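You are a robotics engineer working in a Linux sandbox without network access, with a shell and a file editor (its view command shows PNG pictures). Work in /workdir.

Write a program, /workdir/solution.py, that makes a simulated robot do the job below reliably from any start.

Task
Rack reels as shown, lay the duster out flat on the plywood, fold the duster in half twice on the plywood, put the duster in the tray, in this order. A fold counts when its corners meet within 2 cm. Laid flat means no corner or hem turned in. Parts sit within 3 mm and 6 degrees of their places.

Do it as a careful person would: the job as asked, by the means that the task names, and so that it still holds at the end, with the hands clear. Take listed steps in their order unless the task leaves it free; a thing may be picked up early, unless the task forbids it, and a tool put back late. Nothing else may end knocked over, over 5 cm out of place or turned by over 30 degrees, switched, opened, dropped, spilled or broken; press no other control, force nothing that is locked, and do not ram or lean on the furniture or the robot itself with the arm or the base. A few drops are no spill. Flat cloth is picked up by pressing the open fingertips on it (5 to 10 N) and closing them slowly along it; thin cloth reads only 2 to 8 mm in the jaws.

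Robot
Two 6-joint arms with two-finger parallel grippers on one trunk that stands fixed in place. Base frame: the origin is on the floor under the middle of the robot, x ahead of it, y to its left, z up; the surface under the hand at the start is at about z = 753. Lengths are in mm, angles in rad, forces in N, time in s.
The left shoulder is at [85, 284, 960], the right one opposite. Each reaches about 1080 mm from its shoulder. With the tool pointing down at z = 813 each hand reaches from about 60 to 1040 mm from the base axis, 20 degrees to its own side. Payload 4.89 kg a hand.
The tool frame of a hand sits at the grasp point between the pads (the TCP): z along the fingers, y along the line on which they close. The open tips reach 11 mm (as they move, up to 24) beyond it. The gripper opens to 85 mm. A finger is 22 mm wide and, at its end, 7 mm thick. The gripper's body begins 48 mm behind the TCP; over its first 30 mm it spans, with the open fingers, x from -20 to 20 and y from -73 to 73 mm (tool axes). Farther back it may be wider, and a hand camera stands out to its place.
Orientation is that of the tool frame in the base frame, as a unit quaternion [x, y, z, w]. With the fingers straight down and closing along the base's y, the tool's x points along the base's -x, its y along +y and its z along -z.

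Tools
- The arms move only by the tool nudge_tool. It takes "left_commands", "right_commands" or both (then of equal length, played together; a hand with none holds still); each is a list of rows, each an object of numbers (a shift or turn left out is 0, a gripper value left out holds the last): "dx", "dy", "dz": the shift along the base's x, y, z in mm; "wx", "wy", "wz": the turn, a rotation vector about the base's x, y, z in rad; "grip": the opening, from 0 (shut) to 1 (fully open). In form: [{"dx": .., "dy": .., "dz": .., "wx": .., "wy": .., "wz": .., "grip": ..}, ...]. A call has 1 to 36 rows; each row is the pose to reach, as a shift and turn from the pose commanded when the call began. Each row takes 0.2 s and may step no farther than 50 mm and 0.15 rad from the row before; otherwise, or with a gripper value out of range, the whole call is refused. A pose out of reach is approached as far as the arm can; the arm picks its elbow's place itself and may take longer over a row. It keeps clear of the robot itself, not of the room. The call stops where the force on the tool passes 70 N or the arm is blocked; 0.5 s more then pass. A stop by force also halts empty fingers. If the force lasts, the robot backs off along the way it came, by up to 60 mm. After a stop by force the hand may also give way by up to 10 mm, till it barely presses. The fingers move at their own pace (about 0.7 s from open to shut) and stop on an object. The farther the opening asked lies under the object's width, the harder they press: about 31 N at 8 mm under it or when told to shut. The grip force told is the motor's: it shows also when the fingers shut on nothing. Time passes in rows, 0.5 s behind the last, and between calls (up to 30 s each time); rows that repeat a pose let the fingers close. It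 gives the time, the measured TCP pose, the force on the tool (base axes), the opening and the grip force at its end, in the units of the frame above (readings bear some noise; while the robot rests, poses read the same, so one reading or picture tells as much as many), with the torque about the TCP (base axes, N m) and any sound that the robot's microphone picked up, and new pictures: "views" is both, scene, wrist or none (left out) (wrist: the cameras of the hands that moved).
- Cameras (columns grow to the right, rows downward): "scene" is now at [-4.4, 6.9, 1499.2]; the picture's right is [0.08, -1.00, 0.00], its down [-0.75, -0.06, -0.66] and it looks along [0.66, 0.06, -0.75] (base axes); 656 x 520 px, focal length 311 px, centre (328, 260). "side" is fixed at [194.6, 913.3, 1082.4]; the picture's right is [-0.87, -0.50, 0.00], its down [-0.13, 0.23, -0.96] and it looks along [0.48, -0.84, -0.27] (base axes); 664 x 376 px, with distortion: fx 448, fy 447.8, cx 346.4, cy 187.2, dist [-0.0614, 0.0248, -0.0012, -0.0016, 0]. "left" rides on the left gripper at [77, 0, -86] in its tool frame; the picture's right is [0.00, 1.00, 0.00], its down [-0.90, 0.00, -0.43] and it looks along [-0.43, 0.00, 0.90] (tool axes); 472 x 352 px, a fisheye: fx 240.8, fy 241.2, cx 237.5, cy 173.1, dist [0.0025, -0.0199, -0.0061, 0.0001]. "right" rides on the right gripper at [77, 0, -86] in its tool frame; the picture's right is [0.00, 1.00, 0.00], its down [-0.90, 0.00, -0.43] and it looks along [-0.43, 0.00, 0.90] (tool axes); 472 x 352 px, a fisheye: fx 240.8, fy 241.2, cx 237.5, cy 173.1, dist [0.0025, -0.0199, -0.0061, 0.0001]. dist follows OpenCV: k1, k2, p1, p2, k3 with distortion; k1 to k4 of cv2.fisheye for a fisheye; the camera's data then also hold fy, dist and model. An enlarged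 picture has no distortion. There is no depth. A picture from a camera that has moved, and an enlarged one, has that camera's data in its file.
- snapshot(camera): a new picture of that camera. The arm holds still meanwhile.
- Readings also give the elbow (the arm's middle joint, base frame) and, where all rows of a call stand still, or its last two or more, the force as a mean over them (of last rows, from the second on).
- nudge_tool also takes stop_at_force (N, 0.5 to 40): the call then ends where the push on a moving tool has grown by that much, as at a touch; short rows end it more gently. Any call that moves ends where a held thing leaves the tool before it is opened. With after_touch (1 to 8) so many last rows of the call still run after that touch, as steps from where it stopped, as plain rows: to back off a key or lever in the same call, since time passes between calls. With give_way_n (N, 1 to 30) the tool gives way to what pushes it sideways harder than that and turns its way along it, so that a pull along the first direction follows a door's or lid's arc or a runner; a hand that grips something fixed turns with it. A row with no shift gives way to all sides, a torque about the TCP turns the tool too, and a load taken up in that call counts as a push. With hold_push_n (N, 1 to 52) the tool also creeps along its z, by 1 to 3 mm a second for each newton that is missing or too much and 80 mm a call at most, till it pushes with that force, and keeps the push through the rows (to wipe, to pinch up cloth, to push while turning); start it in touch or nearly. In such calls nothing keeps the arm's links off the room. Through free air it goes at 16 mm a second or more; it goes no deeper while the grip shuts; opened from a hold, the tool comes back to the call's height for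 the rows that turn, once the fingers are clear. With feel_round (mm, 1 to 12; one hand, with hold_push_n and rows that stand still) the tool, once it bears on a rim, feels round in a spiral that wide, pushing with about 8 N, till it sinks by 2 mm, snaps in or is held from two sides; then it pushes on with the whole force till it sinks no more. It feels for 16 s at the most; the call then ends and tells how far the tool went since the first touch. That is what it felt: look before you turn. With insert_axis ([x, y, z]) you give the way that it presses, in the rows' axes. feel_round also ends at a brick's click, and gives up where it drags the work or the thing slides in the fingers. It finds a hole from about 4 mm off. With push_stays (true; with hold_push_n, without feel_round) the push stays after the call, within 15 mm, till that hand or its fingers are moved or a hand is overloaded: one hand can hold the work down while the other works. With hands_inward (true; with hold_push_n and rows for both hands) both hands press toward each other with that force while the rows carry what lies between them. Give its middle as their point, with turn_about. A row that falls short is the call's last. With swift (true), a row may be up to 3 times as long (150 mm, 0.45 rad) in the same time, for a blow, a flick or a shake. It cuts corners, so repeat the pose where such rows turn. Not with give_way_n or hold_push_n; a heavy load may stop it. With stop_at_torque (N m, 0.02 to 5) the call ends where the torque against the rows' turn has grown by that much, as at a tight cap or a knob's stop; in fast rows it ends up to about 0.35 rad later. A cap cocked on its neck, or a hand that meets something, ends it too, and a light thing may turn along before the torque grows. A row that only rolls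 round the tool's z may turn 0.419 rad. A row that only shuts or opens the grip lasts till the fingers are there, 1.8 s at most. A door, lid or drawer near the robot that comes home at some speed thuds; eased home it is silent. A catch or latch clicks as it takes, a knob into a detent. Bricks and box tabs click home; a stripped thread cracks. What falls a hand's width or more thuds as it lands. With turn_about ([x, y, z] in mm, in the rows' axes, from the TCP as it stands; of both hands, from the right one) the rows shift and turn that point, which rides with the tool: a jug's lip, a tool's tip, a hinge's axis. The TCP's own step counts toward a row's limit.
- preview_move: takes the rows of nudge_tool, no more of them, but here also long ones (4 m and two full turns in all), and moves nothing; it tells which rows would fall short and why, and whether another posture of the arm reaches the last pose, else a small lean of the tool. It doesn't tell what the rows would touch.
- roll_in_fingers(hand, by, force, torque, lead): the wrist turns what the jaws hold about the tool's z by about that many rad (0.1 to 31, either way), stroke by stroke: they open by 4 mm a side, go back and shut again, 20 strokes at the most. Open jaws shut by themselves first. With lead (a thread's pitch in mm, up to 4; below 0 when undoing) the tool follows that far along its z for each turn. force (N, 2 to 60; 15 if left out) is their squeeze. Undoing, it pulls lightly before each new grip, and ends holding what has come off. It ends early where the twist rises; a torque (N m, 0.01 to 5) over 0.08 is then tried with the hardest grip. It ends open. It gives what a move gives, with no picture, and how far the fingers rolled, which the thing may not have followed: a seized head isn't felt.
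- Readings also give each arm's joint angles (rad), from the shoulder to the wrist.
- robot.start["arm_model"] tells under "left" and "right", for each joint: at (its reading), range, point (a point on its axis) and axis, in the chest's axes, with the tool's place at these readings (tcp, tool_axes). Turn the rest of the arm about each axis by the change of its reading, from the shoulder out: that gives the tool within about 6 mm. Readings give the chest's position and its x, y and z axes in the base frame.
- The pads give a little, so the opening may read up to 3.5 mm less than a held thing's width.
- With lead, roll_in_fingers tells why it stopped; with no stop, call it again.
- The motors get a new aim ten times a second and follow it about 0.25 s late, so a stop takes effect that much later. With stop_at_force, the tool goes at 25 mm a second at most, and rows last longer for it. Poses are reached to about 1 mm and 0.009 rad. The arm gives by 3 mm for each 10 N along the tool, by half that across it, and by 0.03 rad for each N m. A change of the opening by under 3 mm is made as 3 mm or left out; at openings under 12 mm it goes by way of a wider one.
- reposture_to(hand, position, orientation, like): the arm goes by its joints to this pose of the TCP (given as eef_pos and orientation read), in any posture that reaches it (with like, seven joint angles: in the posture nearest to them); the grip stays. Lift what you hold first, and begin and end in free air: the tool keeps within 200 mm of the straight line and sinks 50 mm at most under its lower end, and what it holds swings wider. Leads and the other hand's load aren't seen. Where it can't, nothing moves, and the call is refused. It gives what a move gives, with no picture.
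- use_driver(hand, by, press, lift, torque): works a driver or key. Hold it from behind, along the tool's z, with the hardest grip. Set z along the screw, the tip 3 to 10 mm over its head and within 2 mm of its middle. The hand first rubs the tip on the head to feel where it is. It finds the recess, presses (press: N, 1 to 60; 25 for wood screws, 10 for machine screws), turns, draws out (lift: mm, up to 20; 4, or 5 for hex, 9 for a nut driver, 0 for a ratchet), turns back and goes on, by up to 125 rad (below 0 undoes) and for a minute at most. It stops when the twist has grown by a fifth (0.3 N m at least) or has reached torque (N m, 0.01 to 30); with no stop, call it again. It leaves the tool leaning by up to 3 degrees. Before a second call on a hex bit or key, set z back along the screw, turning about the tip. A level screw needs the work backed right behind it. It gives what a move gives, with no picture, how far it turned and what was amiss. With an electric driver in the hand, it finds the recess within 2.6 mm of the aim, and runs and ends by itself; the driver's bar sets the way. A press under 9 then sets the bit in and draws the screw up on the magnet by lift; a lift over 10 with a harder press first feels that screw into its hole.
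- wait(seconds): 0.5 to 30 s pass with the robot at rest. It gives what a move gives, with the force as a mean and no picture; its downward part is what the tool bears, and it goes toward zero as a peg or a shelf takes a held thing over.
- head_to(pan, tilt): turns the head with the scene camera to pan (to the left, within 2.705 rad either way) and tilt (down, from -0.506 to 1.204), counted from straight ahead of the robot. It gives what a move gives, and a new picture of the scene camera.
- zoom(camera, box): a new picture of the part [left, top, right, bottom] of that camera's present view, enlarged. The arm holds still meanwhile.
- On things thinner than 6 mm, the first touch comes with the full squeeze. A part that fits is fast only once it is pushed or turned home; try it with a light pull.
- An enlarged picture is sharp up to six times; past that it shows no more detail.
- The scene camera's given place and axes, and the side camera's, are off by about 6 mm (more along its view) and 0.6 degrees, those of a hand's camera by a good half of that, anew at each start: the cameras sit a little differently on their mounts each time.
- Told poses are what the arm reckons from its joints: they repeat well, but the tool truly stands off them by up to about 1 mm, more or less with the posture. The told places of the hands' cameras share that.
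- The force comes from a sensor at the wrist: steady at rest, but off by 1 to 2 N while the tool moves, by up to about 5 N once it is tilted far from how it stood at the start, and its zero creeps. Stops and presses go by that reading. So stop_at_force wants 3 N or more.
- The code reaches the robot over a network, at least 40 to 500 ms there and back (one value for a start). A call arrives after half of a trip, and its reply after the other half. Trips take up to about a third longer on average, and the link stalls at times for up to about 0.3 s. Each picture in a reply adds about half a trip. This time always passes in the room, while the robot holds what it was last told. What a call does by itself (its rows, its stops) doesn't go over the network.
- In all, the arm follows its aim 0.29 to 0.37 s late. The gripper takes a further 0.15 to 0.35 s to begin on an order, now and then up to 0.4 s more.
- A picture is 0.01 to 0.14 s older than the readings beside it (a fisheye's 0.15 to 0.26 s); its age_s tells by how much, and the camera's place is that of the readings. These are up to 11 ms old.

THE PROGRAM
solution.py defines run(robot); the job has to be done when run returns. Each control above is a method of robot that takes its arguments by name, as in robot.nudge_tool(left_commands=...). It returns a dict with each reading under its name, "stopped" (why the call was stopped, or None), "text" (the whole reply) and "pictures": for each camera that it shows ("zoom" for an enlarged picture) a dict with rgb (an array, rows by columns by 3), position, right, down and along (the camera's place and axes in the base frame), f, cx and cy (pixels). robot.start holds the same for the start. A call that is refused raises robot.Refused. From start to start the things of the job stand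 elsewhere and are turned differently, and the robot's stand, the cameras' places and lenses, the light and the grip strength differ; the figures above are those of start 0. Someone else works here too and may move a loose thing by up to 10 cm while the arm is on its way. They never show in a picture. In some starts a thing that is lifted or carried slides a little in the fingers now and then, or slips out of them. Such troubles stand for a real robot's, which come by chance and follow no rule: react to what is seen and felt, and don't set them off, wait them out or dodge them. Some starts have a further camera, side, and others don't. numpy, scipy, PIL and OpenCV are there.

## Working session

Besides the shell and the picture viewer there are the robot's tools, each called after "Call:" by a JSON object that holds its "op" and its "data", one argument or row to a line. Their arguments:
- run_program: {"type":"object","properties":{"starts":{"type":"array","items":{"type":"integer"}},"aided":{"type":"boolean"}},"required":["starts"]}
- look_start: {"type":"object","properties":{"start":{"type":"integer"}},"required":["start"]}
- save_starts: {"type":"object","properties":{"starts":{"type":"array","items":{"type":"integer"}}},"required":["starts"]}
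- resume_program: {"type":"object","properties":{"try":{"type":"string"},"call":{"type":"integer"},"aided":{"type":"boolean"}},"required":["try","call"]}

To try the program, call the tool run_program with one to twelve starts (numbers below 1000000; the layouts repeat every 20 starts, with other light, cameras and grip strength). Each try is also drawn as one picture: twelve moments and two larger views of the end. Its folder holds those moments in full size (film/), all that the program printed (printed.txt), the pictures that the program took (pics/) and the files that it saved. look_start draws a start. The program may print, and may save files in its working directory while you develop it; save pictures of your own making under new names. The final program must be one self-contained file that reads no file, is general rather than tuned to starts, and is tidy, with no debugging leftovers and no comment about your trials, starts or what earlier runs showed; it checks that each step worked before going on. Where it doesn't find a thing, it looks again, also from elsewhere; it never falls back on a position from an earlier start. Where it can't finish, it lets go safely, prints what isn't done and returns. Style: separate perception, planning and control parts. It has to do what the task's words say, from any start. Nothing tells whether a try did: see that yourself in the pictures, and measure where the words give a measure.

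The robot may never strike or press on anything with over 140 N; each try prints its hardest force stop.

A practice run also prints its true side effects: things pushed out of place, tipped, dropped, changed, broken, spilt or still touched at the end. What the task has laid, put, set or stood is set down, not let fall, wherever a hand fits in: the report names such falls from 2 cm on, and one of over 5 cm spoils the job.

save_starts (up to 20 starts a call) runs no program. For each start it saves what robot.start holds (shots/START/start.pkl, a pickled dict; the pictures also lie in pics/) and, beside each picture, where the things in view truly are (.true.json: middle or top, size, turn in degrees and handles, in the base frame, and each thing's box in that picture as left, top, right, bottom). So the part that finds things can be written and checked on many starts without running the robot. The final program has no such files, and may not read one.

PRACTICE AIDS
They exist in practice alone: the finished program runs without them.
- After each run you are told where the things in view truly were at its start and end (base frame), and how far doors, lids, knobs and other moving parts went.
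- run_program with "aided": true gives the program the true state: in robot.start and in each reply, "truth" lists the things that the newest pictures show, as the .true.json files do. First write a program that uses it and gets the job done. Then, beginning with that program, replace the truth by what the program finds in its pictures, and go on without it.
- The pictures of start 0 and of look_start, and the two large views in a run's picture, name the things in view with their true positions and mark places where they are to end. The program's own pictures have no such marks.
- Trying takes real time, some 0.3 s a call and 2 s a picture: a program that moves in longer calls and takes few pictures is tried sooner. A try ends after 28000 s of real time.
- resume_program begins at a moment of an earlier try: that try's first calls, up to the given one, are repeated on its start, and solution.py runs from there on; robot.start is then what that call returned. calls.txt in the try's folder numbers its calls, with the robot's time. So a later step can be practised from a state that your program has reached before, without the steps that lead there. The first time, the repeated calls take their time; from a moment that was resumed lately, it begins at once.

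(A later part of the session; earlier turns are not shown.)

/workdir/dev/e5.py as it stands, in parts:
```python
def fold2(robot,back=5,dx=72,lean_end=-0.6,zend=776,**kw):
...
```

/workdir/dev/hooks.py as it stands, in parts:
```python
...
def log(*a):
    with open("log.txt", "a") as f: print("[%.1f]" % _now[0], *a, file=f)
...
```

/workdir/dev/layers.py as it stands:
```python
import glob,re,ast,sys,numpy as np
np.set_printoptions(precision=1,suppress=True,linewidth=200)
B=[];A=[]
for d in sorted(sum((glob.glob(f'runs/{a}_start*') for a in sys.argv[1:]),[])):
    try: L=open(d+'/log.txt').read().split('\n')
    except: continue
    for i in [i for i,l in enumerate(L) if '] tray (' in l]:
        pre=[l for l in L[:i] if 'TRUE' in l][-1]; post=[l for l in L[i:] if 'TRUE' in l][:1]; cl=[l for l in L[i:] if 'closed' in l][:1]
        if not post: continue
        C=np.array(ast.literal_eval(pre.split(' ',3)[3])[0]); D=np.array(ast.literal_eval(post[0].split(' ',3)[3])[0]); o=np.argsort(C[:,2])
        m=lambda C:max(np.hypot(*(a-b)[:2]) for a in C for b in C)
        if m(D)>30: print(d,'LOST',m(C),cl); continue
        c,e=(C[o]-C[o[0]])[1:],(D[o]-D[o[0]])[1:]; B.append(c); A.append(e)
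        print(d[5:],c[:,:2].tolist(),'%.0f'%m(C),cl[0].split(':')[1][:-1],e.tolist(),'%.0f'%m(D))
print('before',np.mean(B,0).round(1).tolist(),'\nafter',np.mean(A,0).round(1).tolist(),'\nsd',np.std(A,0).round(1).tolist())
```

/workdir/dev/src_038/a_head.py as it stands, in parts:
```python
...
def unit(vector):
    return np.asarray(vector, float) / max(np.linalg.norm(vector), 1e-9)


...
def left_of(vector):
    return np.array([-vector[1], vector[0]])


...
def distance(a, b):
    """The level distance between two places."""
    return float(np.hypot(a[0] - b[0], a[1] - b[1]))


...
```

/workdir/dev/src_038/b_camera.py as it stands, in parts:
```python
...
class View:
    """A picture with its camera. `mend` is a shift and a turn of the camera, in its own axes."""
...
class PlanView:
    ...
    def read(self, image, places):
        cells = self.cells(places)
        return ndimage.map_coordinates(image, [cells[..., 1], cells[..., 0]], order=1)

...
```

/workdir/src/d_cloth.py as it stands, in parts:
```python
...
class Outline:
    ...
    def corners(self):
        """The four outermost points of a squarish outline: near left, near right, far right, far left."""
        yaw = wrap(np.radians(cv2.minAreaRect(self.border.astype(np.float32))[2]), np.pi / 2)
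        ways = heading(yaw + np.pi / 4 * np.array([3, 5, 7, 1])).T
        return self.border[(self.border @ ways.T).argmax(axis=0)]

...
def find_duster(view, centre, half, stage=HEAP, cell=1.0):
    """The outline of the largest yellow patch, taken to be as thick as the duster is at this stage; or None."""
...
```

Call:
{"op": "run_program", "data": {
  "starts": [40,41,42,44,47,48,51,52,55,56],
  "aided": true
}}

```text
start 40: the program ran to its end; ended at 172 s after 71 calls; force stops 0; side effects: none; picture: runs/043_start40/film.png
truly, at the start (base frame, mm): reel rack middle [814.0, 391.0, 795.0], turned 85.0 degrees; large red reel middle [680.0, 369.0, 762.0], turned -77.0 degrees; large green reel middle [678.0, 286.0, 762.0], turned -169.0 degrees; large blue reel middle [671.0, 478.0, 762.0], turned -104.0 degrees; medium red reel middle [599.0, 299.0, 762.0], turned -101.0 degrees; medium green reel middle [498.0, 451.0, 762.0], turned -20.0 degrees; medium blue reel middle [556.0, 372.0, 762.0], turned 31.0 degrees; small red reel middle [507.0, 515.0, 762.0], turned 79.0 degrees; small green reel middle [595.0, 459.0, 762.0], turned 118.0 degrees; small blue reel middle [480.0, 328.0, 762.0], turned -114.0 degrees; duster middle [712.0, 76.0, 771.0], its own corners [[668.0, 107.0, 756.0], [689.0, 0.0, 756.0], [818.0, -20.0, 758.0], [689.0, 205.0, 757.0]], 36% lying open; plywood top [655.0, 40.0, 753.0], turned -90.0 degrees; tray top [578.0, -302.0, 754.0], turned -90.0 degrees; tray middle [578.0, -302.0, 765.0], turned -90.0 degrees
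truly, at the end (base frame, mm): reel rack middle [814.0, 391.0, 795.0], turned 85.0 degrees; large red reel middle [680.0, 369.0, 762.0], turned -77.0 degrees; large green reel middle [678.0, 286.0, 762.0], turned -169.0 degrees; large blue reel middle [671.0, 478.0, 762.0], turned -104.0 degrees; medium red reel middle [599.0, 299.0, 762.0], turned -101.0 degrees; medium green reel middle [498.0, 451.0, 762.0], turned -20.0 degrees; medium blue reel middle [556.0, 372.0, 762.0], turned 31.0 degrees; small red reel middle [507.0, 515.0, 762.0], turned 79.0 degrees; small green reel middle [595.0, 459.0, 762.0], turned 118.0 degrees; small blue reel middle [480.0, 328.0, 762.0], turned -114.0 degrees; duster middle [572.0, -309.0, 766.0], its own corners [[491.0, -372.0, 776.0], [490.0, -374.0, 758.0], [493.0, -385.0, 762.0], [493.0, -385.0, 771.0]], 26% lying open; plywood top [655.0, 40.0, 753.0], turned -90.0 degrees; tray top [578.0, -302.0, 754.0], turned -90.0 degrees; tray middle [578.0, -302.0, 765.0], turned -90.0 degrees; plug middle [716.0, -445.0, 768.0], turned 67.0 degrees; wire coil middle [778.0, -448.0, 800.0], turned -83.0 degrees

start 41: the program ran to its end; ended at 140 s after 59 calls; force stops 0; side effects: none; picture: runs/043_start41/film.png
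truly, at the start (base frame, mm): reel rack middle [816.0, 403.0, 795.0], turned -89.0 degrees; large red reel middle [711.0, 414.0, 762.0], turned -96.0 degrees; large green reel middle [688.0, 304.0, 762.0], turned -95.0 degrees; large blue reel middle [710.0, 508.0, 762.0], turned 17.0 degrees; medium red reel middle [590.0, 290.0, 762.0], turned 56.0 degrees; medium green reel middle [637.0, 400.0, 762.0], turned -84.0 degrees; medium blue reel middle [518.0, 312.0, 762.0], turned -92.0 degrees; small red reel middle [567.0, 420.0, 762.0], turned -157.0 degrees; small green reel middle [568.0, 528.0, 762.0], turned 112.0 degrees; small blue reel middle [462.0, 388.0, 762.0], turned -178.0 degrees; duster middle [661.0, -16.0, 770.0], its own corners [[626.0, 27.0, 756.0], [612.0, -80.0, 756.0], [713.0, -141.0, 757.0], [686.0, 120.0, 757.0]], 37% lying open; plywood top [655.0, 40.0, 753.0], turned -90.0 degrees; tray top [567.0, -339.0, 754.0], turned -87.0 degrees; tray middle [567.0, -339.0, 765.0], turned -87.0 degrees
truly, at the end (base frame, mm): reel rack middle [816.0, 403.0, 795.0], turned -89.0 degrees; large red reel middle [711.0, 414.0, 762.0], turned -96.0 degrees; large green reel middle [688.0, 304.0, 762.0], turned -95.0 degrees; large blue reel middle [710.0, 508.0, 762.0], turned 17.0 degrees; medium red reel middle [590.0, 290.0, 762.0], turned 56.0 degrees; medium green reel middle [637.0, 400.0, 762.0], turned -84.0 degrees; medium blue reel middle [518.0, 312.0, 762.0], turned -92.0 degrees; small red reel middle [567.0, 420.0, 762.0], turned -157.0 degrees; small green reel middle [568.0, 528.0, 762.0], turned 112.0 degrees; small blue reel middle [462.0, 388.0, 762.0], turned -178.0 degrees; duster middle [562.0, -339.0, 765.0], its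 own corners [[489.0, -413.0, 775.0], [484.0, -409.0, 758.0], [491.0, -422.0, 762.0], [491.0, -423.0, 770.0]], 27% lying open; plywood top [655.0, 40.0, 753.0], turned -90.0 degrees; tray top [567.0, -339.0, 754.0], turned -87.0 degrees; tray middle [567.0, -339.0, 765.0], turned -87.0 degrees; plug middle [716.0, -445.0, 768.0], turned 67.0 degrees; wire coil middle [779.0, -448.0, 800.0], turned -83.0 degrees

start 42: the program ran to its end; ended at 138 s after 58 calls; force stops 0; side effects: none; picture: runs/043_start42/film.png
truly, at the start (base frame, mm): reel rack middle [839.0, 442.0, 795.0], turned -86.0 degrees; large red reel middle [729.0, 441.0, 762.0], turned -90.0 degrees; large green reel middle [710.0, 355.0, 762.0], turned -88.0 degrees; large blue reel middle [729.0, 540.0, 762.0], turned -77.0 degrees; medium red reel middle [555.0, 321.0, 764.0], turned 141.0 degrees; medium green reel middle [610.0, 566.0, 762.0], turned -7.0 degrees; medium blue reel middle [619.0, 463.0, 762.0], turned -75.0 degrees; small red reel middle [537.0, 562.0, 762.0], turned -83.0 degrees; small green reel middle [538.0, 485.0, 762.0], turned 32.0 degrees; small blue reel middle [529.0, 390.0, 762.0], turned -67.0 degrees; duster middle [719.0, 56.0, 771.0], its own corners [[683.0, 93.0, 756.0], [662.0, -6.0, 756.0], [779.0, -77.0, 757.0], [744.0, 188.0, 757.0]], 37% lying open; plywood top [705.0, 90.0, 753.0], turned -90.0 degrees; tray top [628.0, -252.0, 754.0], turned -90.0 degrees; tray middle [628.0, -252.0, 765.0], turned -90.0 degrees
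truly, at the end (base frame, mm): reel rack middle [839.0, 442.0, 795.0], turned -86.0 degrees; large red reel middle [729.0, 441.0, 762.0], turned -90.0 degrees; large green reel middle [710.0, 355.0, 762.0], turned -88.0 degrees; large blue reel middle [729.0, 540.0, 762.0], turned -77.0 degrees; medium red reel middle [555.0, 321.0, 764.0], turned 141.0 degrees; medium green reel middle [610.0, 566.0, 762.0], turned -7.0 degrees; medium blue reel middle [619.0, 463.0, 762.0], turned -75.0 degrees; small red reel middle [537.0, 562.0, 762.0], turned -83.0 degrees; small green reel middle [538.0, 485.0, 762.0], turned 32.0 degrees; small blue reel middle [529.0, 390.0, 762.0], turned -67.0 degrees; duster middle [625.0, -253.0, 766.0], its own corners [[549.0, -322.0, 774.0], [552.0, -327.0, 758.0], [558.0, -340.0, 762.0], [551.0, -335.0, 767.0]], 27% lying open; plywood top [705.0, 90.0, 753.0], turned -90.0 degrees; tray top [628.0, -252.0, 754.0], turned -90.0 degrees; tray middle [628.0, -252.0, 765.0], turned -90.0 degrees; plug middle [766.0, -395.0, 768.0], turned 67.0 degrees; wire coil middle [829.0, -398.0, 800.0], turned -83.0 degrees

start 44: the program ran to its end; ended at 159 s after 60 calls; force stops 0; side effects: none; picture: runs/043_start44/film.png
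truly, at the start (base frame, mm): reel rack middle [755.0, 445.0, 795.0], turned -90.0 degrees; large red reel middle [606.0, 436.0, 762.0], turned 66.0 degrees; large green reel middle [855.0, 474.0, 762.0], turned -68.0 degrees; large blue reel middle [650.0, 568.0, 762.0], turned -104.0 degrees; medium red reel middle [604.0, 357.0, 762.0], turned -105.0 degrees; medium green reel middle [569.0, 532.0, 762.0], turned -92.0 degrees; medium blue reel middle [501.0, 456.0, 762.0], turned -111.0 degrees; small red reel middle [576.0, 594.0, 762.0], turned -161.0 degrees; small green reel middle [491.0, 350.0, 762.0], turned -130.0 degrees; small blue reel middle [513.0, 576.0, 762.0], turned 89.0 degrees; duster middle [703.0, 48.0, 771.0], its own corners [[658.0, 71.0, 756.0], [674.0, -30.0, 756.0], [806.0, -53.0, 756.0], [679.0, 180.0, 757.0]], 37% lying open; plywood top [655.0, 90.0, 753.0], turned -90.0 degrees; tray top [566.0, -268.0, 754.0], turned -90.0 degrees; tray middle [566.0, -268.0, 765.0], turned -90.0 degrees
truly, at the end (base frame, mm): reel rack middle [755.0, 445.0, 795.0], turned -90.0 degrees; large red reel middle [606.0, 436.0, 762.0], turned 66.0 degrees; large green reel middle [855.0, 474.0, 762.0], turned -68.0 degrees; large blue reel middle [650.0, 568.0, 762.0], turned -104.0 degrees; medium red reel middle [604.0, 357.0, 762.0], turned -105.0 degrees; medium green reel middle [569.0, 532.0, 762.0], turned -92.0 degrees; medium blue reel middle [501.0, 456.0, 762.0], turned -111.0 degrees; small red reel middle [576.0, 594.0, 762.0], turned -161.0 degrees; small green reel middle [491.0, 350.0, 762.0], turned -130.0 degrees; small blue reel middle [513.0, 576.0, 762.0], turned 89.0 degrees; duster middle [558.0, -272.0, 766.0],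 its own corners [[483.0, -342.0, 775.0], [485.0, -346.0, 758.0], [489.0, -359.0, 761.0], [486.0, -353.0, 768.0]], 27% lying open; plywood top [655.0, 90.0, 753.0], turned -90.0 degrees; tray top [566.0, -268.0, 754.0], turned -90.0 degrees; tray middle [566.0, -268.0, 765.0], turned -90.0 degrees; plug middle [716.0, -395.0, 768.0], turned 67.0 degrees; wire coil middle [778.0, -398.0, 800.0], turned -83.0 degrees

start 47: the program ran to its end; ended at 174 s after 60 calls; force stops 0; side effects: none; picture: runs/043_start47/film.png
truly, at the start (base frame, mm): reel rack middle [743.0, 297.0, 795.0], turned 88.0 degrees; large red reel middle [625.0, 305.0, 762.0], turned -119.0 degrees; large green reel middle [584.0, 200.0, 762.0], turned -57.0 degrees; large blue reel middle [636.0, 417.0, 762.0], turned -7.0 degrees; medium red reel middle [472.0, 404.0, 762.0], turned -54.0 degrees; medium green reel middle [543.0, 439.0, 762.0], turned -96.0 degrees; medium blue reel middle [841.0, 285.0, 762.0], turned 47.0 degrees; small red reel middle [550.0, 315.0, 762.0], turned -114.0 degrees; small green reel middle [485.0, 244.0, 762.0], turned 23.0 degrees; small blue reel middle [494.0, 167.0, 763.0], turned -39.0 degrees; duster middle [711.0, -9.0, 771.0], its own corners [[673.0, 35.0, 756.0], [668.0, -77.0, 759.0], [769.0, -127.0, 757.0], [720.0, 129.0, 757.0]], 36% lying open; plywood top [655.0, -60.0, 753.0], turned -90.0 degrees; tray top [563.0, -404.0, 754.0], turned -88.0 degrees; tray middle [563.0, -404.0, 765.0], turned -88.0 degrees
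truly, at the end (base frame, mm): reel rack middle [743.0, 297.0, 795.0], turned 88.0 degrees; large red reel middle [625.0, 305.0, 762.0], turned -119.0 degrees; large green reel middle [584.0, 200.0, 762.0], turned -57.0 degrees; large blue reel middle [636.0, 417.0, 762.0], turned -7.0 degrees; medium red reel middle [472.0, 404.0, 762.0], turned -54.0 degrees; medium green reel middle [543.0, 439.0, 762.0], turned -96.0 degrees; medium blue reel middle [841.0, 285.0, 762.0], turned 47.0 degrees; small red reel middle [550.0, 315.0, 762.0], turned -114.0 degrees; small green reel middle [485.0, 244.0, 762.0], turned 23.0 degrees; small blue reel middle [494.0, 167.0, 763.0], turned -39.0 degrees; duster middle [562.0, -404.0, 766.0], its own corners [[488.0, -473.0, 777.0], [493.0, -483.0, 757.0], [497.0, -492.0, 764.0], [490.0, -487.0, 772.0]], 27% lying open; plywood top [655.0, -60.0, 753.0], turned -90.0 degrees; tray top [563.0, -404.0, 754.0], turned -88.0 degrees; tray middle [563.0, -404.0, 765.0], turned -88.0 degrees; plug middle [716.0, -545.0, 768.0], turned 67.0 degrees; wire coil middle [778.0, -548.0, 800.0], turned -83.0 degrees

start 48: the program ran to its end; ended at 182 s after 70 calls; force stops 0; side effects: none; picture: runs/043_start48/film.png
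truly, at the start (base frame, mm): reel rack middle [699.0, 345.0, 795.0], turned 69.0 degrees; large red reel middle [485.0, 346.0, 762.0], turned 70.0 degrees; large green reel middle [544.0, 249.0, 762.0], turned -93.0 degrees; large blue reel middle [568.0, 444.0, 762.0], turned -81.0 degrees; medium red reel middle [472.0, 254.0, 762.0], turned -87.0 degrees; medium green reel middle [472.0, 451.0, 762.0], turned -14.0 degrees; medium blue reel middle [360.0, 450.0, 762.0], turned -10.0 degrees; small red reel middle [375.0, 268.0, 762.0], turned -126.0 degrees; small green reel middle [412.0, 345.0, 762.0], turned -106.0 degrees; small blue reel middle [353.0, 378.0, 762.0], turned -166.0 degrees; duster middle [558.0, -7.0, 771.0], its own corners [[507.0, 24.0, 756.0], [526.0, -88.0, 761.0], [656.0, -113.0, 757.0], [571.0, 138.0, 757.0]], 38% lying open; plywood top [555.0, -10.0, 753.0], turned -90.0 degrees; tray top [471.0, -384.0, 754.0], turned -89.0 degrees; tray middle [471.0, -384.0, 765.0], turned -89.0 degrees; shard middle [708.0, -376.0, 757.0], turned 147.0 degrees; shard middle [683.0, -416.0, 754.0], turned 168.0 degrees
truly, at the end (base frame, mm): reel rack middle [699.0, 345.0, 795.0], turned 69.0 degrees; large red reel middle [485.0, 346.0, 762.0], turned 70.0 degrees; large green reel middle [544.0, 249.0, 762.0], turned -93.0 degrees; large blue reel middle [568.0, 444.0, 762.0], turned -81.0 degrees; medium red reel middle [472.0, 254.0, 762.0], turned -87.0 degrees; medium green reel middle [472.0, 451.0, 762.0], turned -14.0 degrees; medium blue reel middle [360.0, 450.0, 762.0], turned -10.0 degrees; small red reel middle [375.0, 268.0, 762.0], turned -126.0 degrees; small green reel middle [412.0, 345.0, 762.0], turned -106.0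 degrees; small blue reel middle [353.0, 378.0, 762.0], turned -166.0 degrees; duster middle [466.0, -393.0, 766.0], its own corners [[393.0, -466.0, 777.0], [392.0, -468.0, 757.0], [399.0, -479.0, 763.0], [397.0, -478.0, 768.0]], 26% lying open; plywood top [555.0, -10.0, 753.0], turned -90.0 degrees; tray top [471.0, -384.0, 754.0], turned -89.0 degrees; tray middle [471.0, -384.0, 765.0], turned -89.0 degrees; plug middle [616.0, -495.0, 768.0], turned 67.0 degrees; wire coil middle [678.0, -498.0, 800.0], turned -83.0 degrees

start 51: the program ran to its end; ended at 152 s after 59 calls; force stops 0; side effects: none; picture: runs/043_start51/film.png
truly, at the start (base frame, mm): reel rack middle [840.0, 302.0, 795.0], turned -104.0 degrees; large red reel middle [716.0, 294.0, 762.0], turned -59.0 degrees; large green reel middle [698.0, 204.0, 762.0], turned -101.0 degrees; large blue reel middle [719.0, 400.0, 762.0], turned 87.0 degrees; medium red reel middle [588.0, 212.0, 762.0], turned 64.0 degrees; medium green reel middle [592.0, 369.0, 762.0], turned 22.0 degrees; medium blue reel middle [624.0, 284.0, 762.0], turned -102.0 degrees; small red reel middle [523.0, 380.0, 762.0], turned -33.0 degrees; small green reel middle [651.0, 442.0, 762.0], turned 111.0 degrees; small blue reel middle [543.0, 287.0, 762.0], turned 58.0 degrees; duster middle [727.0, -50.0, 770.0], its own corners [[702.0, 0.0, 756.0], [670.0, -106.0, 758.0], [752.0, -187.0, 759.0], [799.0, 80.0, 757.0]], 39% lying open; plywood top [705.0, -60.0, 753.0], turned -90.0 degrees; tray top [628.0, -402.0, 754.0], turned -90.0 degrees; tray middle [628.0, -402.0, 765.0], turned -90.0 degrees
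truly, at the end (base frame, mm): reel rack middle [840.0, 302.0, 795.0], turned -104.0 degrees; large red reel middle [716.0, 294.0, 762.0], turned -59.0 degrees; large green reel middle [698.0, 204.0, 762.0], turned -101.0 degrees; large blue reel middle [719.0, 400.0, 762.0], turned 87.0 degrees; medium red reel middle [588.0, 212.0, 762.0], turned 64.0 degrees; medium green reel middle [592.0, 369.0, 762.0], turned 22.0 degrees; medium blue reel middle [624.0, 284.0, 762.0], turned -102.0 degrees; small red reel middle [523.0, 380.0, 762.0], turned -33.0 degrees; small green reel middle [651.0, 442.0, 762.0], turned 111.0 degrees; small blue reel middle [543.0, 287.0, 762.0], turned 58.0 degrees; duster middle [630.0, -402.0, 766.0], its own corners [[554.0, -470.0, 775.0], [556.0, -475.0, 757.0], [560.0, -487.0, 762.0], [555.0, -482.0, 768.0]], 27% lying open; plywood top [705.0, -60.0, 753.0], turned -90.0 degrees; tray top [628.0, -402.0, 754.0], turned -90.0 degrees; tray middle [628.0, -402.0, 765.0], turned -90.0 degrees; plug middle [766.0, -545.0, 768.0], turned 67.0 degrees; wire coil middle [828.0, -548.0, 800.0], turned -83.0 degrees

start 52: the program ran to its end; ended at 184 s after 67 calls; force stops 0; side effects: none; picture: runs/043_start52/film.png
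truly, at the start (base frame, mm): reel rack middle [643.0, 253.0, 795.0], turned -92.0 degrees; large red reel middle [551.0, 244.0, 762.0], turned -79.0 degrees; large green reel middle [559.0, 163.0, 762.0], turned -95.0 degrees; large blue reel middle [494.0, 352.0, 762.0], turned -114.0 degrees; medium red reel middle [492.0, 152.0, 762.0], turned -90.0 degrees; medium green reel middle [742.0, 199.0, 762.0], turned 57.0 degrees; medium blue reel middle [442.0, 248.0, 762.0], turned 4.0 degrees; small red reel middle [363.0, 376.0, 762.0], turned -143.0 degrees; small green reel middle [372.0, 192.0, 762.0], turned -158.0 degrees; small blue reel middle [379.0, 278.0, 762.0], turned 115.0 degrees; duster middle [617.0, -72.0, 771.0], its own corners [[564.0, -53.0, 756.0], [607.0, -153.0, 758.0], [725.0, -149.0, 758.0], [580.0, 63.0, 757.0]], 37% lying open; plywood top [555.0, -110.0, 753.0], turned -90.0 degrees; tray top [478.0, -452.0, 754.0], turned -90.0 degrees; leaflet middle [891.0, 137.0, 883.0], turned -90.0 degrees; tray middle [478.0, -452.0, 765.0], turned -90.0 degrees
truly, at the end (base frame, mm): reel rack middle [643.0, 253.0, 795.0], turned -92.0 degrees; large red reel middle [551.0, 244.0, 762.0], turned -79.0 degrees; large green reel middle [559.0, 163.0, 762.0], turned -95.0 degrees; large blue reel middle [494.0, 352.0, 762.0], turned -114.0 degrees; medium red reel middle [492.0, 152.0, 762.0], turned -90.0 degrees; medium green reel middle [742.0, 199.0, 762.0], turned 57.0 degrees; medium blue reel middle [442.0, 248.0, 762.0], turned 4.0 degrees; small red reel middle [363.0, 376.0, 762.0], turned -143.0 degrees; small green reel middle [372.0, 192.0, 762.0], turned -158.0 degrees; small blue reel middle [379.0, 278.0, 762.0], turned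 115.0 degrees; duster middle [475.0, -451.0, 766.0], its own corners [[399.0, -518.0, 776.0], [408.0, -528.0, 757.0], [404.0, -536.0, 763.0], [402.0, -534.0, 773.0]], 26% lying open; plywood top [555.0, -110.0, 753.0], turned -90.0 degrees; tray top [478.0, -452.0, 754.0], turned -90.0 degrees; tray middle [478.0, -452.0, 765.0], turned -90.0 degrees; plug middle [616.0, -595.0, 768.0], turned 67.0 degrees; wire coil middle [678.0, -598.0, 800.0], turned -83.0 degrees

start 55: the program ran to its end; ended at 158 s after 59 calls; force stops 0; side effects: none; picture: runs/043_start55/film.png
truly, at the start (base frame, mm): reel rack middle [863.0, 323.0, 795.0], turned 85.0 degrees; large red reel middle [685.0, 343.0, 762.0], turned -86.0 degrees; large green reel middle [757.0, 299.0, 762.0], turned -92.0 degrees; large blue reel middle [763.0, 394.0, 762.0], turned -98.0 degrees; medium red reel middle [589.0, 258.0, 762.0], turned -91.0 degrees; medium green reel middle [615.0, 425.0, 762.0], turned -97.0 degrees; medium blue reel middle [733.0, 484.0, 762.0], turned 30.0 degrees; small red reel middle [526.0, 468.0, 762.0], turned -5.0 degrees; small green reel middle [571.0, 358.0, 762.0], turned -5.0 degrees; small blue reel middle [517.0, 257.0, 762.0], turned -120.0 degrees; duster middle [696.0, 4.0, 773.0], its own corners [[638.0, 37.0, 756.0], [669.0, -71.0, 756.0], [788.0, -90.0, 756.0], [646.0, 118.0, 756.0]], 33% lying open; plywood top [705.0, -10.0, 753.0], turned -90.0 degrees; tray top [611.0, -356.0, 754.0], turned -89.0 degrees; tray middle [611.0, -356.0, 765.0], turned -89.0 degrees
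truly, at the end (base frame, mm): reel rack middle [863.0, 323.0, 795.0], turned 85.0 degrees; large red reel middle [685.0, 343.0, 762.0], turned -86.0 degrees; large green reel middle [757.0, 299.0, 762.0], turned -92.0 degrees; large blue reel middle [763.0, 394.0, 762.0], turned -98.0 degrees; medium red reel middle [589.0, 258.0, 762.0], turned -91.0 degrees; medium green reel middle [615.0, 425.0, 762.0], turned -97.0 degrees; medium blue reel middle [733.0, 484.0, 762.0], turned 30.0 degrees; small red reel middle [526.0, 468.0, 762.0], turned -5.0 degrees; small green reel middle [571.0, 358.0, 762.0], turned -5.0 degrees; small blue reel middle [517.0, 257.0, 762.0], turned -120.0 degrees; duster middle [603.0, -361.0, 766.0], its own corners [[529.0, -430.0, 775.0], [532.0, -437.0, 757.0], [534.0, -447.0, 763.0], [531.0, -444.0, 769.0]], 26% lying open; plywood top [705.0, -10.0, 753.0], turned -90.0 degrees; tray top [611.0, -356.0, 754.0], turned -89.0 degrees; tray middle [611.0, -356.0, 765.0], turned -89.0 degrees; plug middle [766.0, -495.0, 768.0], turned 67.0 degrees; wire coil middle [828.0, -498.0, 800.0], turned -83.0 degrees

start 56: the program ran to its end; ended at 149 s after 59 calls; force stops 0; side effects: none; picture: runs/043_start56/film.png
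truly, at the start (base frame, mm): reel rack middle [694.0, 244.0, 795.0], turned -91.0 degrees; large red reel middle [576.0, 286.0, 762.0], turned -9.0 degrees; large green reel middle [555.0, 159.0, 762.0], turned -86.0 degrees; large blue reel middle [593.0, 368.0, 762.0], turned 79.0 degrees; medium red reel middle [467.0, 299.0, 762.0], turned -166.0 degrees; medium green reel middle [797.0, 330.0, 762.0], turned -14.0 degrees; medium blue reel middle [788.0, 199.0, 762.0], turned -75.0 degrees; small red reel middle [519.0, 386.0, 762.0], turned -13.0 degrees; small green reel middle [427.0, 237.0, 762.0], turned 101.0 degrees; small blue reel middle [445.0, 144.0, 762.0], turned 46.0 degrees; duster middle [624.0, -72.0, 771.0], its own corners [[602.0, -22.0, 756.0], [556.0, -119.0, 756.0], [641.0, -203.0, 757.0], [672.0, 53.0, 757.0]], 35% lying open; plywood top [605.0, -110.0, 753.0], turned -90.0 degrees; tray top [528.0, -452.0, 754.0], turned -90.0 degrees; tray middle [528.0, -452.0, 765.0], turned -90.0 degrees; leaflet middle [949.0, 145.0, 883.0], turned -90.0 degrees
truly, at the end (base frame, mm): reel rack middle [694.0, 244.0, 795.0], turned -91.0 degrees; large red reel middle [576.0, 286.0, 762.0], turned -9.0 degrees; large green reel middle [555.0, 159.0, 762.0], turned -86.0 degrees; large blue reel middle [593.0, 368.0, 762.0], turned 79.0 degrees; medium red reel middle [467.0, 299.0, 762.0], turned -166.0 degrees; medium green reel middle [797.0, 330.0, 762.0], turned -14.0 degrees; medium blue reel middle [788.0, 199.0, 762.0], turned -75.0 degrees; small red reel middle [519.0, 386.0, 762.0], turned -13.0 degrees; small green reel middle [427.0, 237.0, 762.0], turned 101.0 degrees; small blue reel middle [445.0, 144.0, 762.0], turned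 46.0 degrees; duster middle [521.0, -449.0, 766.0], its own corners [[445.0, -517.0, 777.0], [446.0, -522.0, 758.0], [450.0, -534.0, 762.0], [446.0, -530.0, 768.0]], 26% lying open; plywood top [605.0, -110.0, 753.0], turned -90.0 degrees; tray top [528.0, -452.0, 754.0], turned -90.0 degrees; tray middle [528.0, -452.0, 765.0], turned -90.0 degrees; plug middle [666.0, -595.0, 768.0], turned 67.0 degrees; wire coil middle [728.0, -598.0, 800.0], turned -83.0 degrees
```

```bash
cd /workdir && python3 dev/layers.py 043 | cut -c1-150; grep -E "TROUBLE|Error" runs/043*/log.txt; grep -c corners runs/043*/log.txt | tr '\n' ' '
```

```text
043_start40 [[3, -3], [0, -5], [-1, 7]] 12  7.9 [[-7, -13, 2], [-12, -17, 15], [-13, -5, 20]] 21
043_start40 [[-7, -13], [-12, -17], [-13, -5]] 21  8.5 [[3, -11, 4], [3, -11, 13], [1, 2, 18]] 13
043_start41 [[6, -7], [0, -8], [2, 1]] 9  8.8 [[7, -13, 4], [7, -14, 12], [5, -4, 17]] 16
043_start42 [[5, -3], [-5, -2], [-5, 10]] 16  7.5 [[6, -13, 4], [-1, -8, 9], [-3, 5, 16]] 20
043_start44 [[4, -5], [-4, -1], [-3, 10]] 17  8.4 [[4, -13, 3], [1, -7, 10], [-2, 4, 17]] 18
043_start47 [[3, -2], [-6, 2], [-5, 14]] 18  8.0 [[4, -9, 7], [-3, -4, 15], [-5, 10, 20]] 21
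043_start48 [[5, -5], [-1, -5], [0, 6]] 12  8.5 [[-3, -15, 6], [-10, -14, 12], [-10, -5, 22]] 17
043_start48 [[-3, -15], [-10, -14], [-10, -5]] 17  8.8 [[7, -11, 6], [5, -10, 11], [1, 2, 20]] 14
043_start51 [[5, -3], [-5, -1], [-4, 10]] 16  8.2 [[4, -12, 5], [-1, -7, 11], [-2, 5, 18]] 18
043_start52 [[2, -3], [-6, -1], [-7, 13]] 18  8.2 [[-4, -8, 6], [-6, -6, 16], [-9, 10, 19]] 19
043_start55 [[3, -3], [-4, -1], [-4, 12]] 17  8.8 [[2, -10, 6], [-1, -7, 12], [-3, 7, 18]] 18
043_start56 [[2, -3], [-4, -2], [-4, 10]] 14  8.8 [[4, -12, 4], [0, -8, 10], [-1, 5, 19]] 18
before [[2.3, -5.4, 4.9], [-4.8, -4.6, 11.2], [-4.5, 6.9, 17.0]] 
after [[2.2, -11.7, 4.8], [-1.5, -9.4, 12.2], [-3.4, 3.0, 18.7]] 
sd [[4.3, 1.9, 1.4], [5.4, 3.7, 2.1], [4.9, 5.0, 1.6]]
runs/043_start40/log.txt:[135.8] TROUBLE the fingers did not take up the cloth as planned
runs/043_start48/log.txt:[142.0] TROUBLE the fingers did not take up the cloth as planned
runs/043_start40/log.txt:1 runs/043_start41/log.txt:1 runs/043_start42/log.txt:1 runs/043_start44/log.txt:1 runs/043_start47/log.txt:1 runs/043_start48/log.txt:1 runs/043_start51/log.txt:1 runs/043_start52/log.txt:1 runs/043_start55/log.txt:1 runs/043_start56/log.txt:1 
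```

```bash
cd /workdir && cat > dev/fold2.py <<'E'
import glob,re,ast,sys,numpy as np
np.set_printoptions(precision=1,suppress=True,linewidth=200)
for d in sorted(sum((glob.glob(f'runs/{a}_start*') for a in sys.argv[1:]),[])):
    try: L=open(d+'/log.txt').read().split('\n')
    except: continue
    idx=[i for i,l in enumerate(L) if 'look 2 ' in l and l.endswith('True')]
    if not idx: continue
    i=idx[-1]; l=L[i]; K=np.array(ast.literal_eval(l[l.index('[['):l.index(']]')+2]))
    T=lambda l:np.array(ast.literal_eval(l.split(' ',3)[3])[0])
    C=T([l for l in L[:i] if 'TRUE' in l][-1]); D=T([l for l in L[i:] if 'TRUE' in l][0]); cl=[l for l in L[i:] if 'closed' in l][0]
    o=np.argsort(C[:,1]); r=o[:2][np.argsort(C[o[:2],2])]; le=o[2:][np.argsort(C[o[2:],2])]
    b,s,top,third=r[0],r[1],le[0],le[1]
    f=lambda v:'%3d,%3d'%tuple(v[:2])
    print(d[5:].replace('_start','_').ljust(7),'K-true L',f(K[0]-C[top]),'R',f(K[1]-C[b]),'far w',K[3,1]-K[2,1],'| flap L',f(C[third]-C[top]),'z',C[third,2],'R',f(C[s]-C[b]),'|',cl.split('{')[1][1:2],cl.split(':')[1][:-1],'| 2nd',f(D[s]-D[b]),'3rd',f(D[third]-D[b]),'top',f(D[top]-D[b]),'bmove',f(D[b]-C[b]),'x',C[b,0])
E
python3 dev/fold2.py 035 036 039 043
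```

```text
Traceback (most recent call last):
  File "/workdir/dev/fold2.py", line 14, in <module>
    print(d[5:].replace('_start','_').ljust(7),'K-true L',f(K[0]-C[top]),'R',f(K[1]-C[b]),'far w',K[3,1]-K[2,1],'| flap L',f(C[third]-C[top]),'z',C[third,2],'R',f(C[s]-C[b]),'|',cl.split('{')[1][1:2],cl.split(':')[1][:-1],'| 2nd',f(D[s]-D[b]),'3rd',f(D[third]-D[b]),'top',f(D[top]-D[b]),'bmove',f(D[b]-C[b]),'x',C[b,0])
                                                            ~~~~^~~~~~~
ValueError: operands could not be broadcast together with shapes (2,) (3,) 
```

```bash
cd /workdir && sed -i 's/K\[0\]-C\[top\]/K[0]-C[top,:2]/; s/K\[1\]-C\[b\]/K[1]-C[b,:2]/' dev/fold2.py && python3 dev/fold2.py 035 036 039 043 | tr -d "'" | sed 's/K-true //; s/flap //; s/far w/w/; s/bmove/bm/'
```

```text
035_21  L   0, -3 R   7, -5 w 320 | L  -5,-10 z 768 R   5, -6 | l  7.0 | 2nd   5, -6 3rd   1, -7 top   4,  4 bm   0,  3 x 483
035_23  L   1, -3 R   0,  2 w 316 | L  -1, -6 z 764 R   4, -2 | l  9.2 | 2nd   3, -2 3rd   1, -3 top  -2, 10 bm   0,  4 x 482
035_25  L  -2, -3 R   7, -4 w 319 | L  -4,-10 z 763 R   5, -6 | l  6.8 | 2nd   4, -6 3rd   4, -7 top   5,  4 bm   0,  3 x 472
035_26  L  -1, -4 R   7, -4 w 319 | L  -3,-10 z 762 R   6, -6 | r  7.2 | 2nd   5, -6 3rd   2, -6 top   3,  5 bm   0,  3 x 483
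035_28  L  -3, -5 R   7, -6 w 319 | L  -9,-12 z 766 R   7, -9 | r  6.8 | 2nd   6,-10 3rd   1, -8 top   5,  1 bm  -1,  5 x 419
035_29  L   1, -4 R   2,  2 w 317 | L  -4,-11 z 762 R   5, -4 | r  6.5 | 2nd   4, -4 3rd  -2, -2 top   0,  7 bm   0,  2 x 481
035_30  L   0, -4 R   7, -4 w 317 | L  -4,-10 z 766 R   4, -6 | l  6.8 | 2nd   4, -6 3rd   1, -7 top   2,  4 bm   0,  3 x 502
035_31  L   3, -2 R   2,  4 w 316 | L  -1, -6 z 766 R   6, -2 | r  8.1 | 2nd   5, -2 3rd  -3, -4 top  -3,  9 bm   1,  5 x 506
035_32  L  -2, -8 R   7, -8 w 318 | L  -6,-10 z 765 R   5, -7 | r  7.5 | 2nd   4, -7 3rd   0, -4 top   2,  7 bm   0,  0 x 424
035_35  L  -3, -6 R   4, -8 w 316 | L  -6, -9 z 767 R   4, -6 | r  6.0 | 2nd   3, -6 3rd   0, -7 top   4,  5 bm   0,  0 x 500
035_36  L  -2, -5 R   8, -6 w 318 | L  -5,-10 z 766 R   7, -6 | r  7.2 | 2nd   6, -7 3rd   0, -9 top   3,  1 bm   0,  4 x 467
035_38  L   1, -3 R   8, -4 w 317 | L  -2, -9 z 764 R   5, -5 | r  6.8 | 2nd   4, -5 3rd   1, -5 top   1,  6 bm   0,  1 x 476
036_29  L   0, -5 R   8, -5 w 316 | L  -5, -9 z 763 R   4, -6 | r  8.2 | 2nd   3, -5 3rd  -4, -4 top  -3,  6 bm   1,  4 x 482
039_0   L   4, -4 R  11, -4 w 317 | L  -1, -9 z 763 R   6, -5 | l  7.0 | 2nd   6, -5 3rd   0, -3 top   2,  6 bm   0,  0 x 478
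039_10  L   1, -2 R   6, -3 w 318 | L  -4, -8 z 765 R   5, -5 | l  7.2 | 2nd   3, -4 3rd  -2, -5 top   0,  6 bm   0,  3 x 501
039_12  L  -1, -4 R   5, -6 w 317 | L  -5, -9 z 768 R   7, -5 | r  6.8 | 2nd   1, -6 3rd  -7, -4 top  -3,  6 bm   1,  2 x 423
039_13  L   0, -2 R   1,  3 w 317 | L   1, -9 z 769 R   6, -6 | l  6.9 | 2nd   7, -5 3rd  -1, -4 top  -3,  7 bm  -1,  3 x 491
039_14  L  -1, -5 R   3,  0 w 322 | L   2, -8 z 776 R   3,  0 | l  6.8 | 2nd   2, -1 3rd  -4, -4 top  -1, 10 bm   0,  2 x 485
039_17  L   0, -4 R   6, -3 w 317 | L  -4, -9 z 769 R   3, -4 | r  6.6 | 2nd   3, -4 3rd   0, -5 top   2,  6 bm  -1,  2 x 501
039_19  L  -1, -1 R   1,  0 w 317 | L  -4, -6 z 767 R   3, -4 | l  6.7 | 2nd   2, -4 3rd  30,  6 top  30, 18 bm   1,  4 x 484
039_3   L   2, -5 R   3,  2 w 319 | L  -5, -9 z 762 R   8, -7 | l  7.3 | 2nd   7, -7 3rd  -5,  1 top  -1,  5 bm   1,  2 x 486
039_6   L   0, -3 R   5, -2 w 321 | L  -3, -6 z 768 R   3, -5 | r  6.4 | 2nd   2, -4 3rd  -5, -6 top  -2,  4 bm   1,  0 x 486
039_9   L   1, -3 R   1,  5 w 318 | L  -3, -8 z 766 R   6, -1 | r  7.3 | 2nd   4, -1 3rd  -3, -2 top  -4, 12 bm   0,  4 x 485
043_40  L   2, -3 R   6, -2 w 316 | L  -1, -7 z 765 R   3, -4 | l  6.8 | 2nd   3, -3 3rd   0, -5 top  -1,  7 bm   0,  1 x 482
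043_41  L  -1, -5 R  10, -4 w 319 | L  -5,-11 z 765 R   7, -6 | l  7.5 | 2nd   6, -7 3rd   0, -8 top   2,  1 bm   1,  4 x 481
043_42  L   2, -2 R   2,  4 w 317 | L  -3, -7 z 767 R   6, -3 | l  8.1 | 2nd   5, -3 3rd  -5, -2 top  -5, 10 bm   1,  4 x 503
043_44  L   0, -3 R   2,  4 w 317 | L  -3,-10 z 768 R   6, -4 | l  7.7 | 2nd   4, -5 3rd  -4, -1 top  -3, 10 bm   1,  3 x 480
043_47  L   1, -3 R   2,  3 w 316 | L  -2, -7 z 764 R   3, -2 | r  8.0 | 2nd   3, -2 3rd  -6,  2 top  -5, 14 bm   0,  4 x 480
043_48  L   0, -3 R   8, -2 w 317 | L  -3, -8 z 766 R   5, -5 | r  6.8 | 2nd   5, -5 3rd  -1, -5 top   0,  6 bm   0,  3 x 421
043_51  L  -2, -2 R   0,  4 w 317 | L  -3, -8 z 767 R   5, -3 | r  7.3 | 2nd   5, -3 3rd  -5, -1 top  -4, 10 bm   0,  4 x 507
043_52  L   0, -5 R  -1,  1 w 316 | L  -1, -6 z 765 R   3, -3 | r  8.2 | 2nd   2, -3 3rd  -6, -1 top  -7, 13 bm   0,  4 x 421
043_55  L   0, -2 R   4, -1 w 316 | L  -2, -6 z 766 R   4, -2 | r  8.4 | 2nd   3, -3 3rd  -4, -1 top  -4, 12 bm   0,  3 x 503
043_56  L   3, -5 R   7, -2 w 315 | L  -1, -8 z 767 R   3, -3 | r  9.4 | 2nd   2, -3 3rd  -4, -2 top  -4, 10 bm   1,  3 x 473
```

```bash
cd /workdir
cat dev/common.py | head -30; cat > dev/t9.py <<'E'
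import glob,re,ast,sys,json,pickle,os,numpy as np
from PIL import Image
src=''.join(open(f).read() for f in sorted(glob.glob('src/[a-g]_*.py'))); exec(src)
np.set_printoptions(precision=1,suppress=True,linewidth=200)
def load(d,t):
    calls=[l.split() for l in open(d+'/calls.txt')]
    zs=[c for c in calls if len(c)>3 and c[3]=='zoom']
    k=min(range(len(zs)),key=lambda i:abs(float(zs[i][1])-t))
    f=sorted(glob.glob(d+'/pics/*_zoom.png'))[k]
    j=json.load(open(f[:-4]+'.json')); j=j.get('camera',j) if isinstance(j.get('camera'),dict) else j
    j['rgb']=np.array(Image.open(f).convert('RGB')); return j
out=[]
for d in sorted(sum((glob.glob(f'runs/{a}_start*') for a in sys.argv[1:]),[])):
    try: L=open(d+'/log.txt').read().split('\n')
    except: continue
    m=[l for l in L if ' mend ' in l]
    if not m: continue
    v=[float(x) for x in re.findall(r'-?[\d.]+',m[0].split('mend')[1])[:6]]; mend=np.array(v[:3]+list(np.radians(np.array(v[3:])/10)))
    T=lambda l:np.array(ast.literal_eval(l.split(' ',3)[3])[0],float)+0.5*np.sign(np.array(ast.literal_eval(l.split(' ',3)[3])[0]))
    rec=dict(d=d)
    for st in (1,2,3):
        idx=[i for i,l in enumerate(L) if f'look {st} ' in l and l.endswith('True')]
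        i=idx[-1]; l=L[i]; K=np.array(ast.literal_eval(l[l.index('[['):l.index(']]')+2]))
        view=View(load(d,float(l[1:l.index(']')])),mend); o=find_duster(view,K.mean(0),330,st)
        rec[st]=dict(border=o.border,K=K,K2=o.corners(),C=T([l for l in L[:i] if 'TRUE' in l][-1]),D=T([l for l in L[i:] if 'TRUE' in l][0]))
    out.append(rec); print(d[5:],[round(np.abs(rec[s]['K']-rec[s]['K2']).max()) for s in (1,2,3)],end='; ')
pickle.dump(out,open('dev/folds.pkl','wb'))
E
python3 dev/t9.py 035 039 043
```

```text
import json,glob,sys,os,numpy as np,cv2
np.set_printoptions(precision=1,suppress=True,linewidth=200)
def load_src(g):
    src=''.join(open(f).read() for f in sorted(glob.glob('/workdir/src/*.py')))
    open('/tmp/all_src.py','w').write(src)
    exec(compile(src,'/tmp/all_src.py','exec'),g)
def pic(f):
    d=json.load(open(f[:-4]+'.json')); d={k:(np.array(v) if isinstance(v,list) else v) for k,v in d.items()}
    d['rgb']=cv2.imread(f)[...,::-1].copy(); return d
def zooms(run): return sorted(glob.glob(f'/workdir/runs/{run}/pics/*zoom.png'))
035_start21 [1, 1, 1]; 035_start23 [1, 1, 1]; 035_start25 [1, 1, 1]; 035_start26 [1, 1, 1]; 035_start28 [1, 1, 1]; 035_start29 [1, 1, 1]; 035_start30 [1, 1, 1]; 035_start31 [1, 1, 1]; 035_start32 [1, 1, 1]; 035_start35 [1, 1, 1]; 035_start36 [1, 1, 1]; 035_start38 [1, 1, 1]; 039_start0 [1, 1, 1]; 039_start10 [1, 1, 1]; 039_start12 [1, 2, 1]; 039_start13 [3, 7, 1]; 039_start14 [0, 1, 1]; 039_start17 [1, 1, 1]; 039_start19 [1, 1, 1]; 039_start3 [1, 1, 1]; 039_start6 [1, 1, 1]; 039_start9 [1, 1, 1]; 043_start40 [1, 1, 1]; 043_start41 [1, 1, 1]; 043_start42 [1, 1, 1]; 043_start44 [1, 6, 1]; 043_start47 [1, 1, 3]; 043_start48 [1, 1, 1]; 043_start51 [1, 1, 1]; 043_start52 [1, 4, 1]; 043_start55 [1, 1, 1]; 043_start56 [1, 1, 1];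 
```

```bash
cd /workdir && cat > dev/t10.py <<'E'
import glob,pickle,numpy as np
exec(''.join(open(f).read() for f in sorted(glob.glob('src/[a-g]_*.py'))))
np.set_printoptions(precision=1,suppress=True,linewidth=200)
R=pickle.load(open('dev/folds.pkl','rb'))
def squared(border,K,lo=0.12,hi=0.88):
    lines=[]
    for a,b in zip(K,np.roll(K,-1,0)):
        w=unit(b-a); s=(border-a)@w/distance(a,b); off=(border-a)@left_of(w); m=(s>lo)&(s<hi)&(np.abs(off)<25)
        k=np.polyfit(s[m],off[m],1); lines.append((a+left_of(w)*k[1],b+left_of(w)*(k[0]+k[1])))
    out=[]
    for (a,b),(c,d) in zip(np.roll(lines,1,0),lines):
        out.append(a+(b-a)*np.linalg.solve(np.column_stack([b-a,c-d]),c-a)[0])
    return np.array(out)
def plan2(K,g=0.46,back=34,skew=4.5):
    nl,nr,fr,fl=K; inward=unit(nr+fr-nl-fl); s,e=nl+(fl-nl)*g,nr+(fr-nr)*g
    return s+inward*30,e-inward*back-left_of(inward)*skew,inward
def mirror(p,tip,goal,inward):
    d=p-tip; return goal-inward*(d@inward)+left_of(inward)*(d@left_of(inward))
rows=[]
for r in R:
    if r['d'].endswith('039_start19'): continue
    q=r[2]; C,D=q['C'],q['D']; o=np.argsort(C[:,1]); b,s=o[:2][np.argsort(C[o[:2],2])]; top,third=o[2:][np.argsort(C[o[2:],2])]
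    old=plan2(q['K']+0.0,*( (0.46,34,4.5) if '035' not in r['d'] else (0.46,34,4.5)))
    res=np.array([D[k,:2]-mirror(C[k,:2],*old) for k in (top,third)])
    S=squared(q['border'],q['K2'])
    new=plan2(S); pred=np.array([mirror(C[k,:2],*new) for k in (top,third)])+res
    rows.append(dict(d=r['d'],res=res,old=D[[top,third],:2]-D[s,:2],new=pred-D[s,:2],b=D[b,:2]-D[s,:2],SL=S[0]-C[top,:2],SR=S[1]-C[s,:2],KL=q['K'][0]-C[top,:2],KR=q['K'][1]-C[s,:2]))
for name,sel in (('035',[x for x in rows if '035' in x['d']]),('later',[x for x in rows if '035' not in x['d']])):
    print(name,len(sel))
    for k in ('res','old','new','b','KL','KR','SL','SR'):
        A=np.array([x[k].ravel() for x in sel]); print('  ',k,A.mean(0),'sd',A.std(0))
# first fold
for est in ('K','S'):
    E=[]
    for r in R:
        q=r[1]; K=q['K'] if est=='K' else squared(q['border'],q['K2']); C=q['C'][:,:2]
        E.append([k-C[np.argmin(np.linalg.norm(C-k,axis=1))] for k in K])
    E=np.array(E).reshape(len(E),-1); print('flat',est,E.mean(0),'sd',E.std(0),'rel sd near-far',(E[:,0:2]-E[:,6:8]).std(0),(E[:,2:4]-E[:,4:6]).std(0))
for est in ('K','S'):
    E=[]
    for r in R:
        if r['d'].endswith('039_start19'): continue
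        q=r[3]; K=q['K'] if est=='K' else squared(q['border'],q['K2']); C=q['C']; C=C[np.argsort(C[:,2])]
        E.append(np.r_[C[0,:2]-K[1],C[1,:2]-K[1]])
    print('packet',est,np.mean(E,0),np.std(E,0))
E
python3 dev/t10.py
```

```text
035 12
   res [  2.6   9.3   5.1 -11.1] sd [0.9 2.4 1.1 2.3]
   old [-2.4 10.8 -3.9 -0.2] sd [2.4 1.3 2.  1.6]
   new [-3.8  9.9 -5.2 -1. ] sd [2.  2.2 2.4 2.6]
   b [-4.4  5.6] sd [1.  2.1]
   KL [-1.1 -4.7] sd [1.8 1.6]
   KR [-0.2  2.5] sd [2.5 2.4]
   SL [-3.  -3.5] sd [2.3 1.3]
   SR [-4.4  0.2] sd [1.4 1.1]
later 19
   res [ 0.5  9.6  1.8 -9.6] sd [1.3 3.  2.  2.5]
   old [-6.  12.1 -7.1  0.9] sd [2.6 2.3 2.2 2.5]
   new [-6.8 10.3 -7.9 -0.8] sd [2.3 2.4 2.3 2.6]
   b [-3.8  3.9] sd [1.8 1.7]
   KL [ 0.1 -3.9] sd [1.5 1.1]
   KR [-1.1  4.2] sd [3.5 3.1]
   SL [-1.  -3.1] sd [1.8 1. ]
   SR [-4.   0.6] sd [2.2 1.2]
flat K [ 0.  -1.   0.1  2.3 -1.8  3.4 -1.5 -3. ] sd [1.4 1.4 1.2 1.4 1.8 1.7 1.8 1.2] rel sd near-far [1.1 1.5] [1.3 2.2]
flat S [-6.6 -1.2 -6.2  3.  -2.1  1.6 -1.4 -3.1] sd [2.1 1.2 1.7 1.3 2.1 2.1 1.9 1.9] rel sd near-far [1.2 1.9] [1.8 2.1]
packet K [ 1.5  1.7  5.  -3.5] [3.8 4.3 3.  2.6]
packet S [6.  6.7 9.4 1.5] [4.  4.3 3.1 2.4]
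```

```bash
cd /workdir && cat >> dev/t10.py <<'E'
print('---')
for x in rows:
    L=open(x['d']+'/log.txt').read().split('\n'); i=[i for i,l in enumerate(L) if 'look 2 ' in l and l.endswith('True')][-1]
    l=[l for l in L[i:] if 'closed' in l][0]; x['gap']=float(l.split(':')[1][:-1]); x['left']=float('left' in l); x['late']=float('035' not in x['d'])
def reg(name,y,cols):
    X=np.column_stack([np.ones(len(y))]+[np.array(v)-np.mean(v) for v in cols.values()]); k=np.linalg.lstsq(X,y,rcond=None)[0]; e=y-X@k
    se=np.sqrt(np.diag(np.linalg.inv(X.T@X))*e.var()*len(y)/(len(y)-X.shape[1]))
    print(name,'mean %.1f sd %.1f -> %.1f'%(k[0],y.std(),e.std()),{n:'%.2f+-%.2f'%(a,b) for n,a,b in zip(cols,k[1:],se[1:])})
g=lambda k,i=None:np.array([x[k] if i is None else x[k].ravel()[i] for x in rows])
for nm,j in (('top',0),('third',2)):
    reg(nm+'.y',g('old',j+1),dict(KRy=g('KR',1),KLy=g('KL',1),gap=g('gap'),left=g('left'),late=g('late'),by=g('b',1)))
    reg(nm+'.x',g('old',j),dict(KRx=g('KR',0),KLx=g('KL',0),gap=g('gap'),left=g('left'),late=g('late'),bx=g('b',0)))
E
python3 dev/t10.py | sed -n '/---/,$p'
```

```text
---
top.y mean 11.6 sd 2.1 -> 1.5 {'KRy': '0.23+-0.13', 'KLy': '-0.36+-0.29', 'gap': '1.12+-0.45', 'left': '-1.06+-0.65', 'late': '0.73+-0.71', 'by': '-0.15+-0.20'}
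top.x mean -4.6 sd 3.1 -> 1.0 {'KRx': '0.50+-0.07', 'KLx': '-0.44+-0.14', 'gap': '-1.08+-0.31', 'left': '1.16+-0.44', 'late': '-2.84+-0.46', 'bx': '0.49+-0.15'}
third.y mean 0.5 sd 2.3 -> 1.5 {'KRy': '0.46+-0.12', 'KLy': '-0.51+-0.29', 'gap': '0.80+-0.45', 'left': '-0.82+-0.65', 'late': '1.57+-0.71', 'by': '0.55+-0.20'}
third.x mean -5.9 sd 2.6 -> 1.3 {'KRx': '0.40+-0.09', 'KLx': '-0.19+-0.19', 'gap': '-0.10+-0.40', 'left': '1.47+-0.58', 'late': '-3.14+-0.60', 'bx': '0.56+-0.19'}
```

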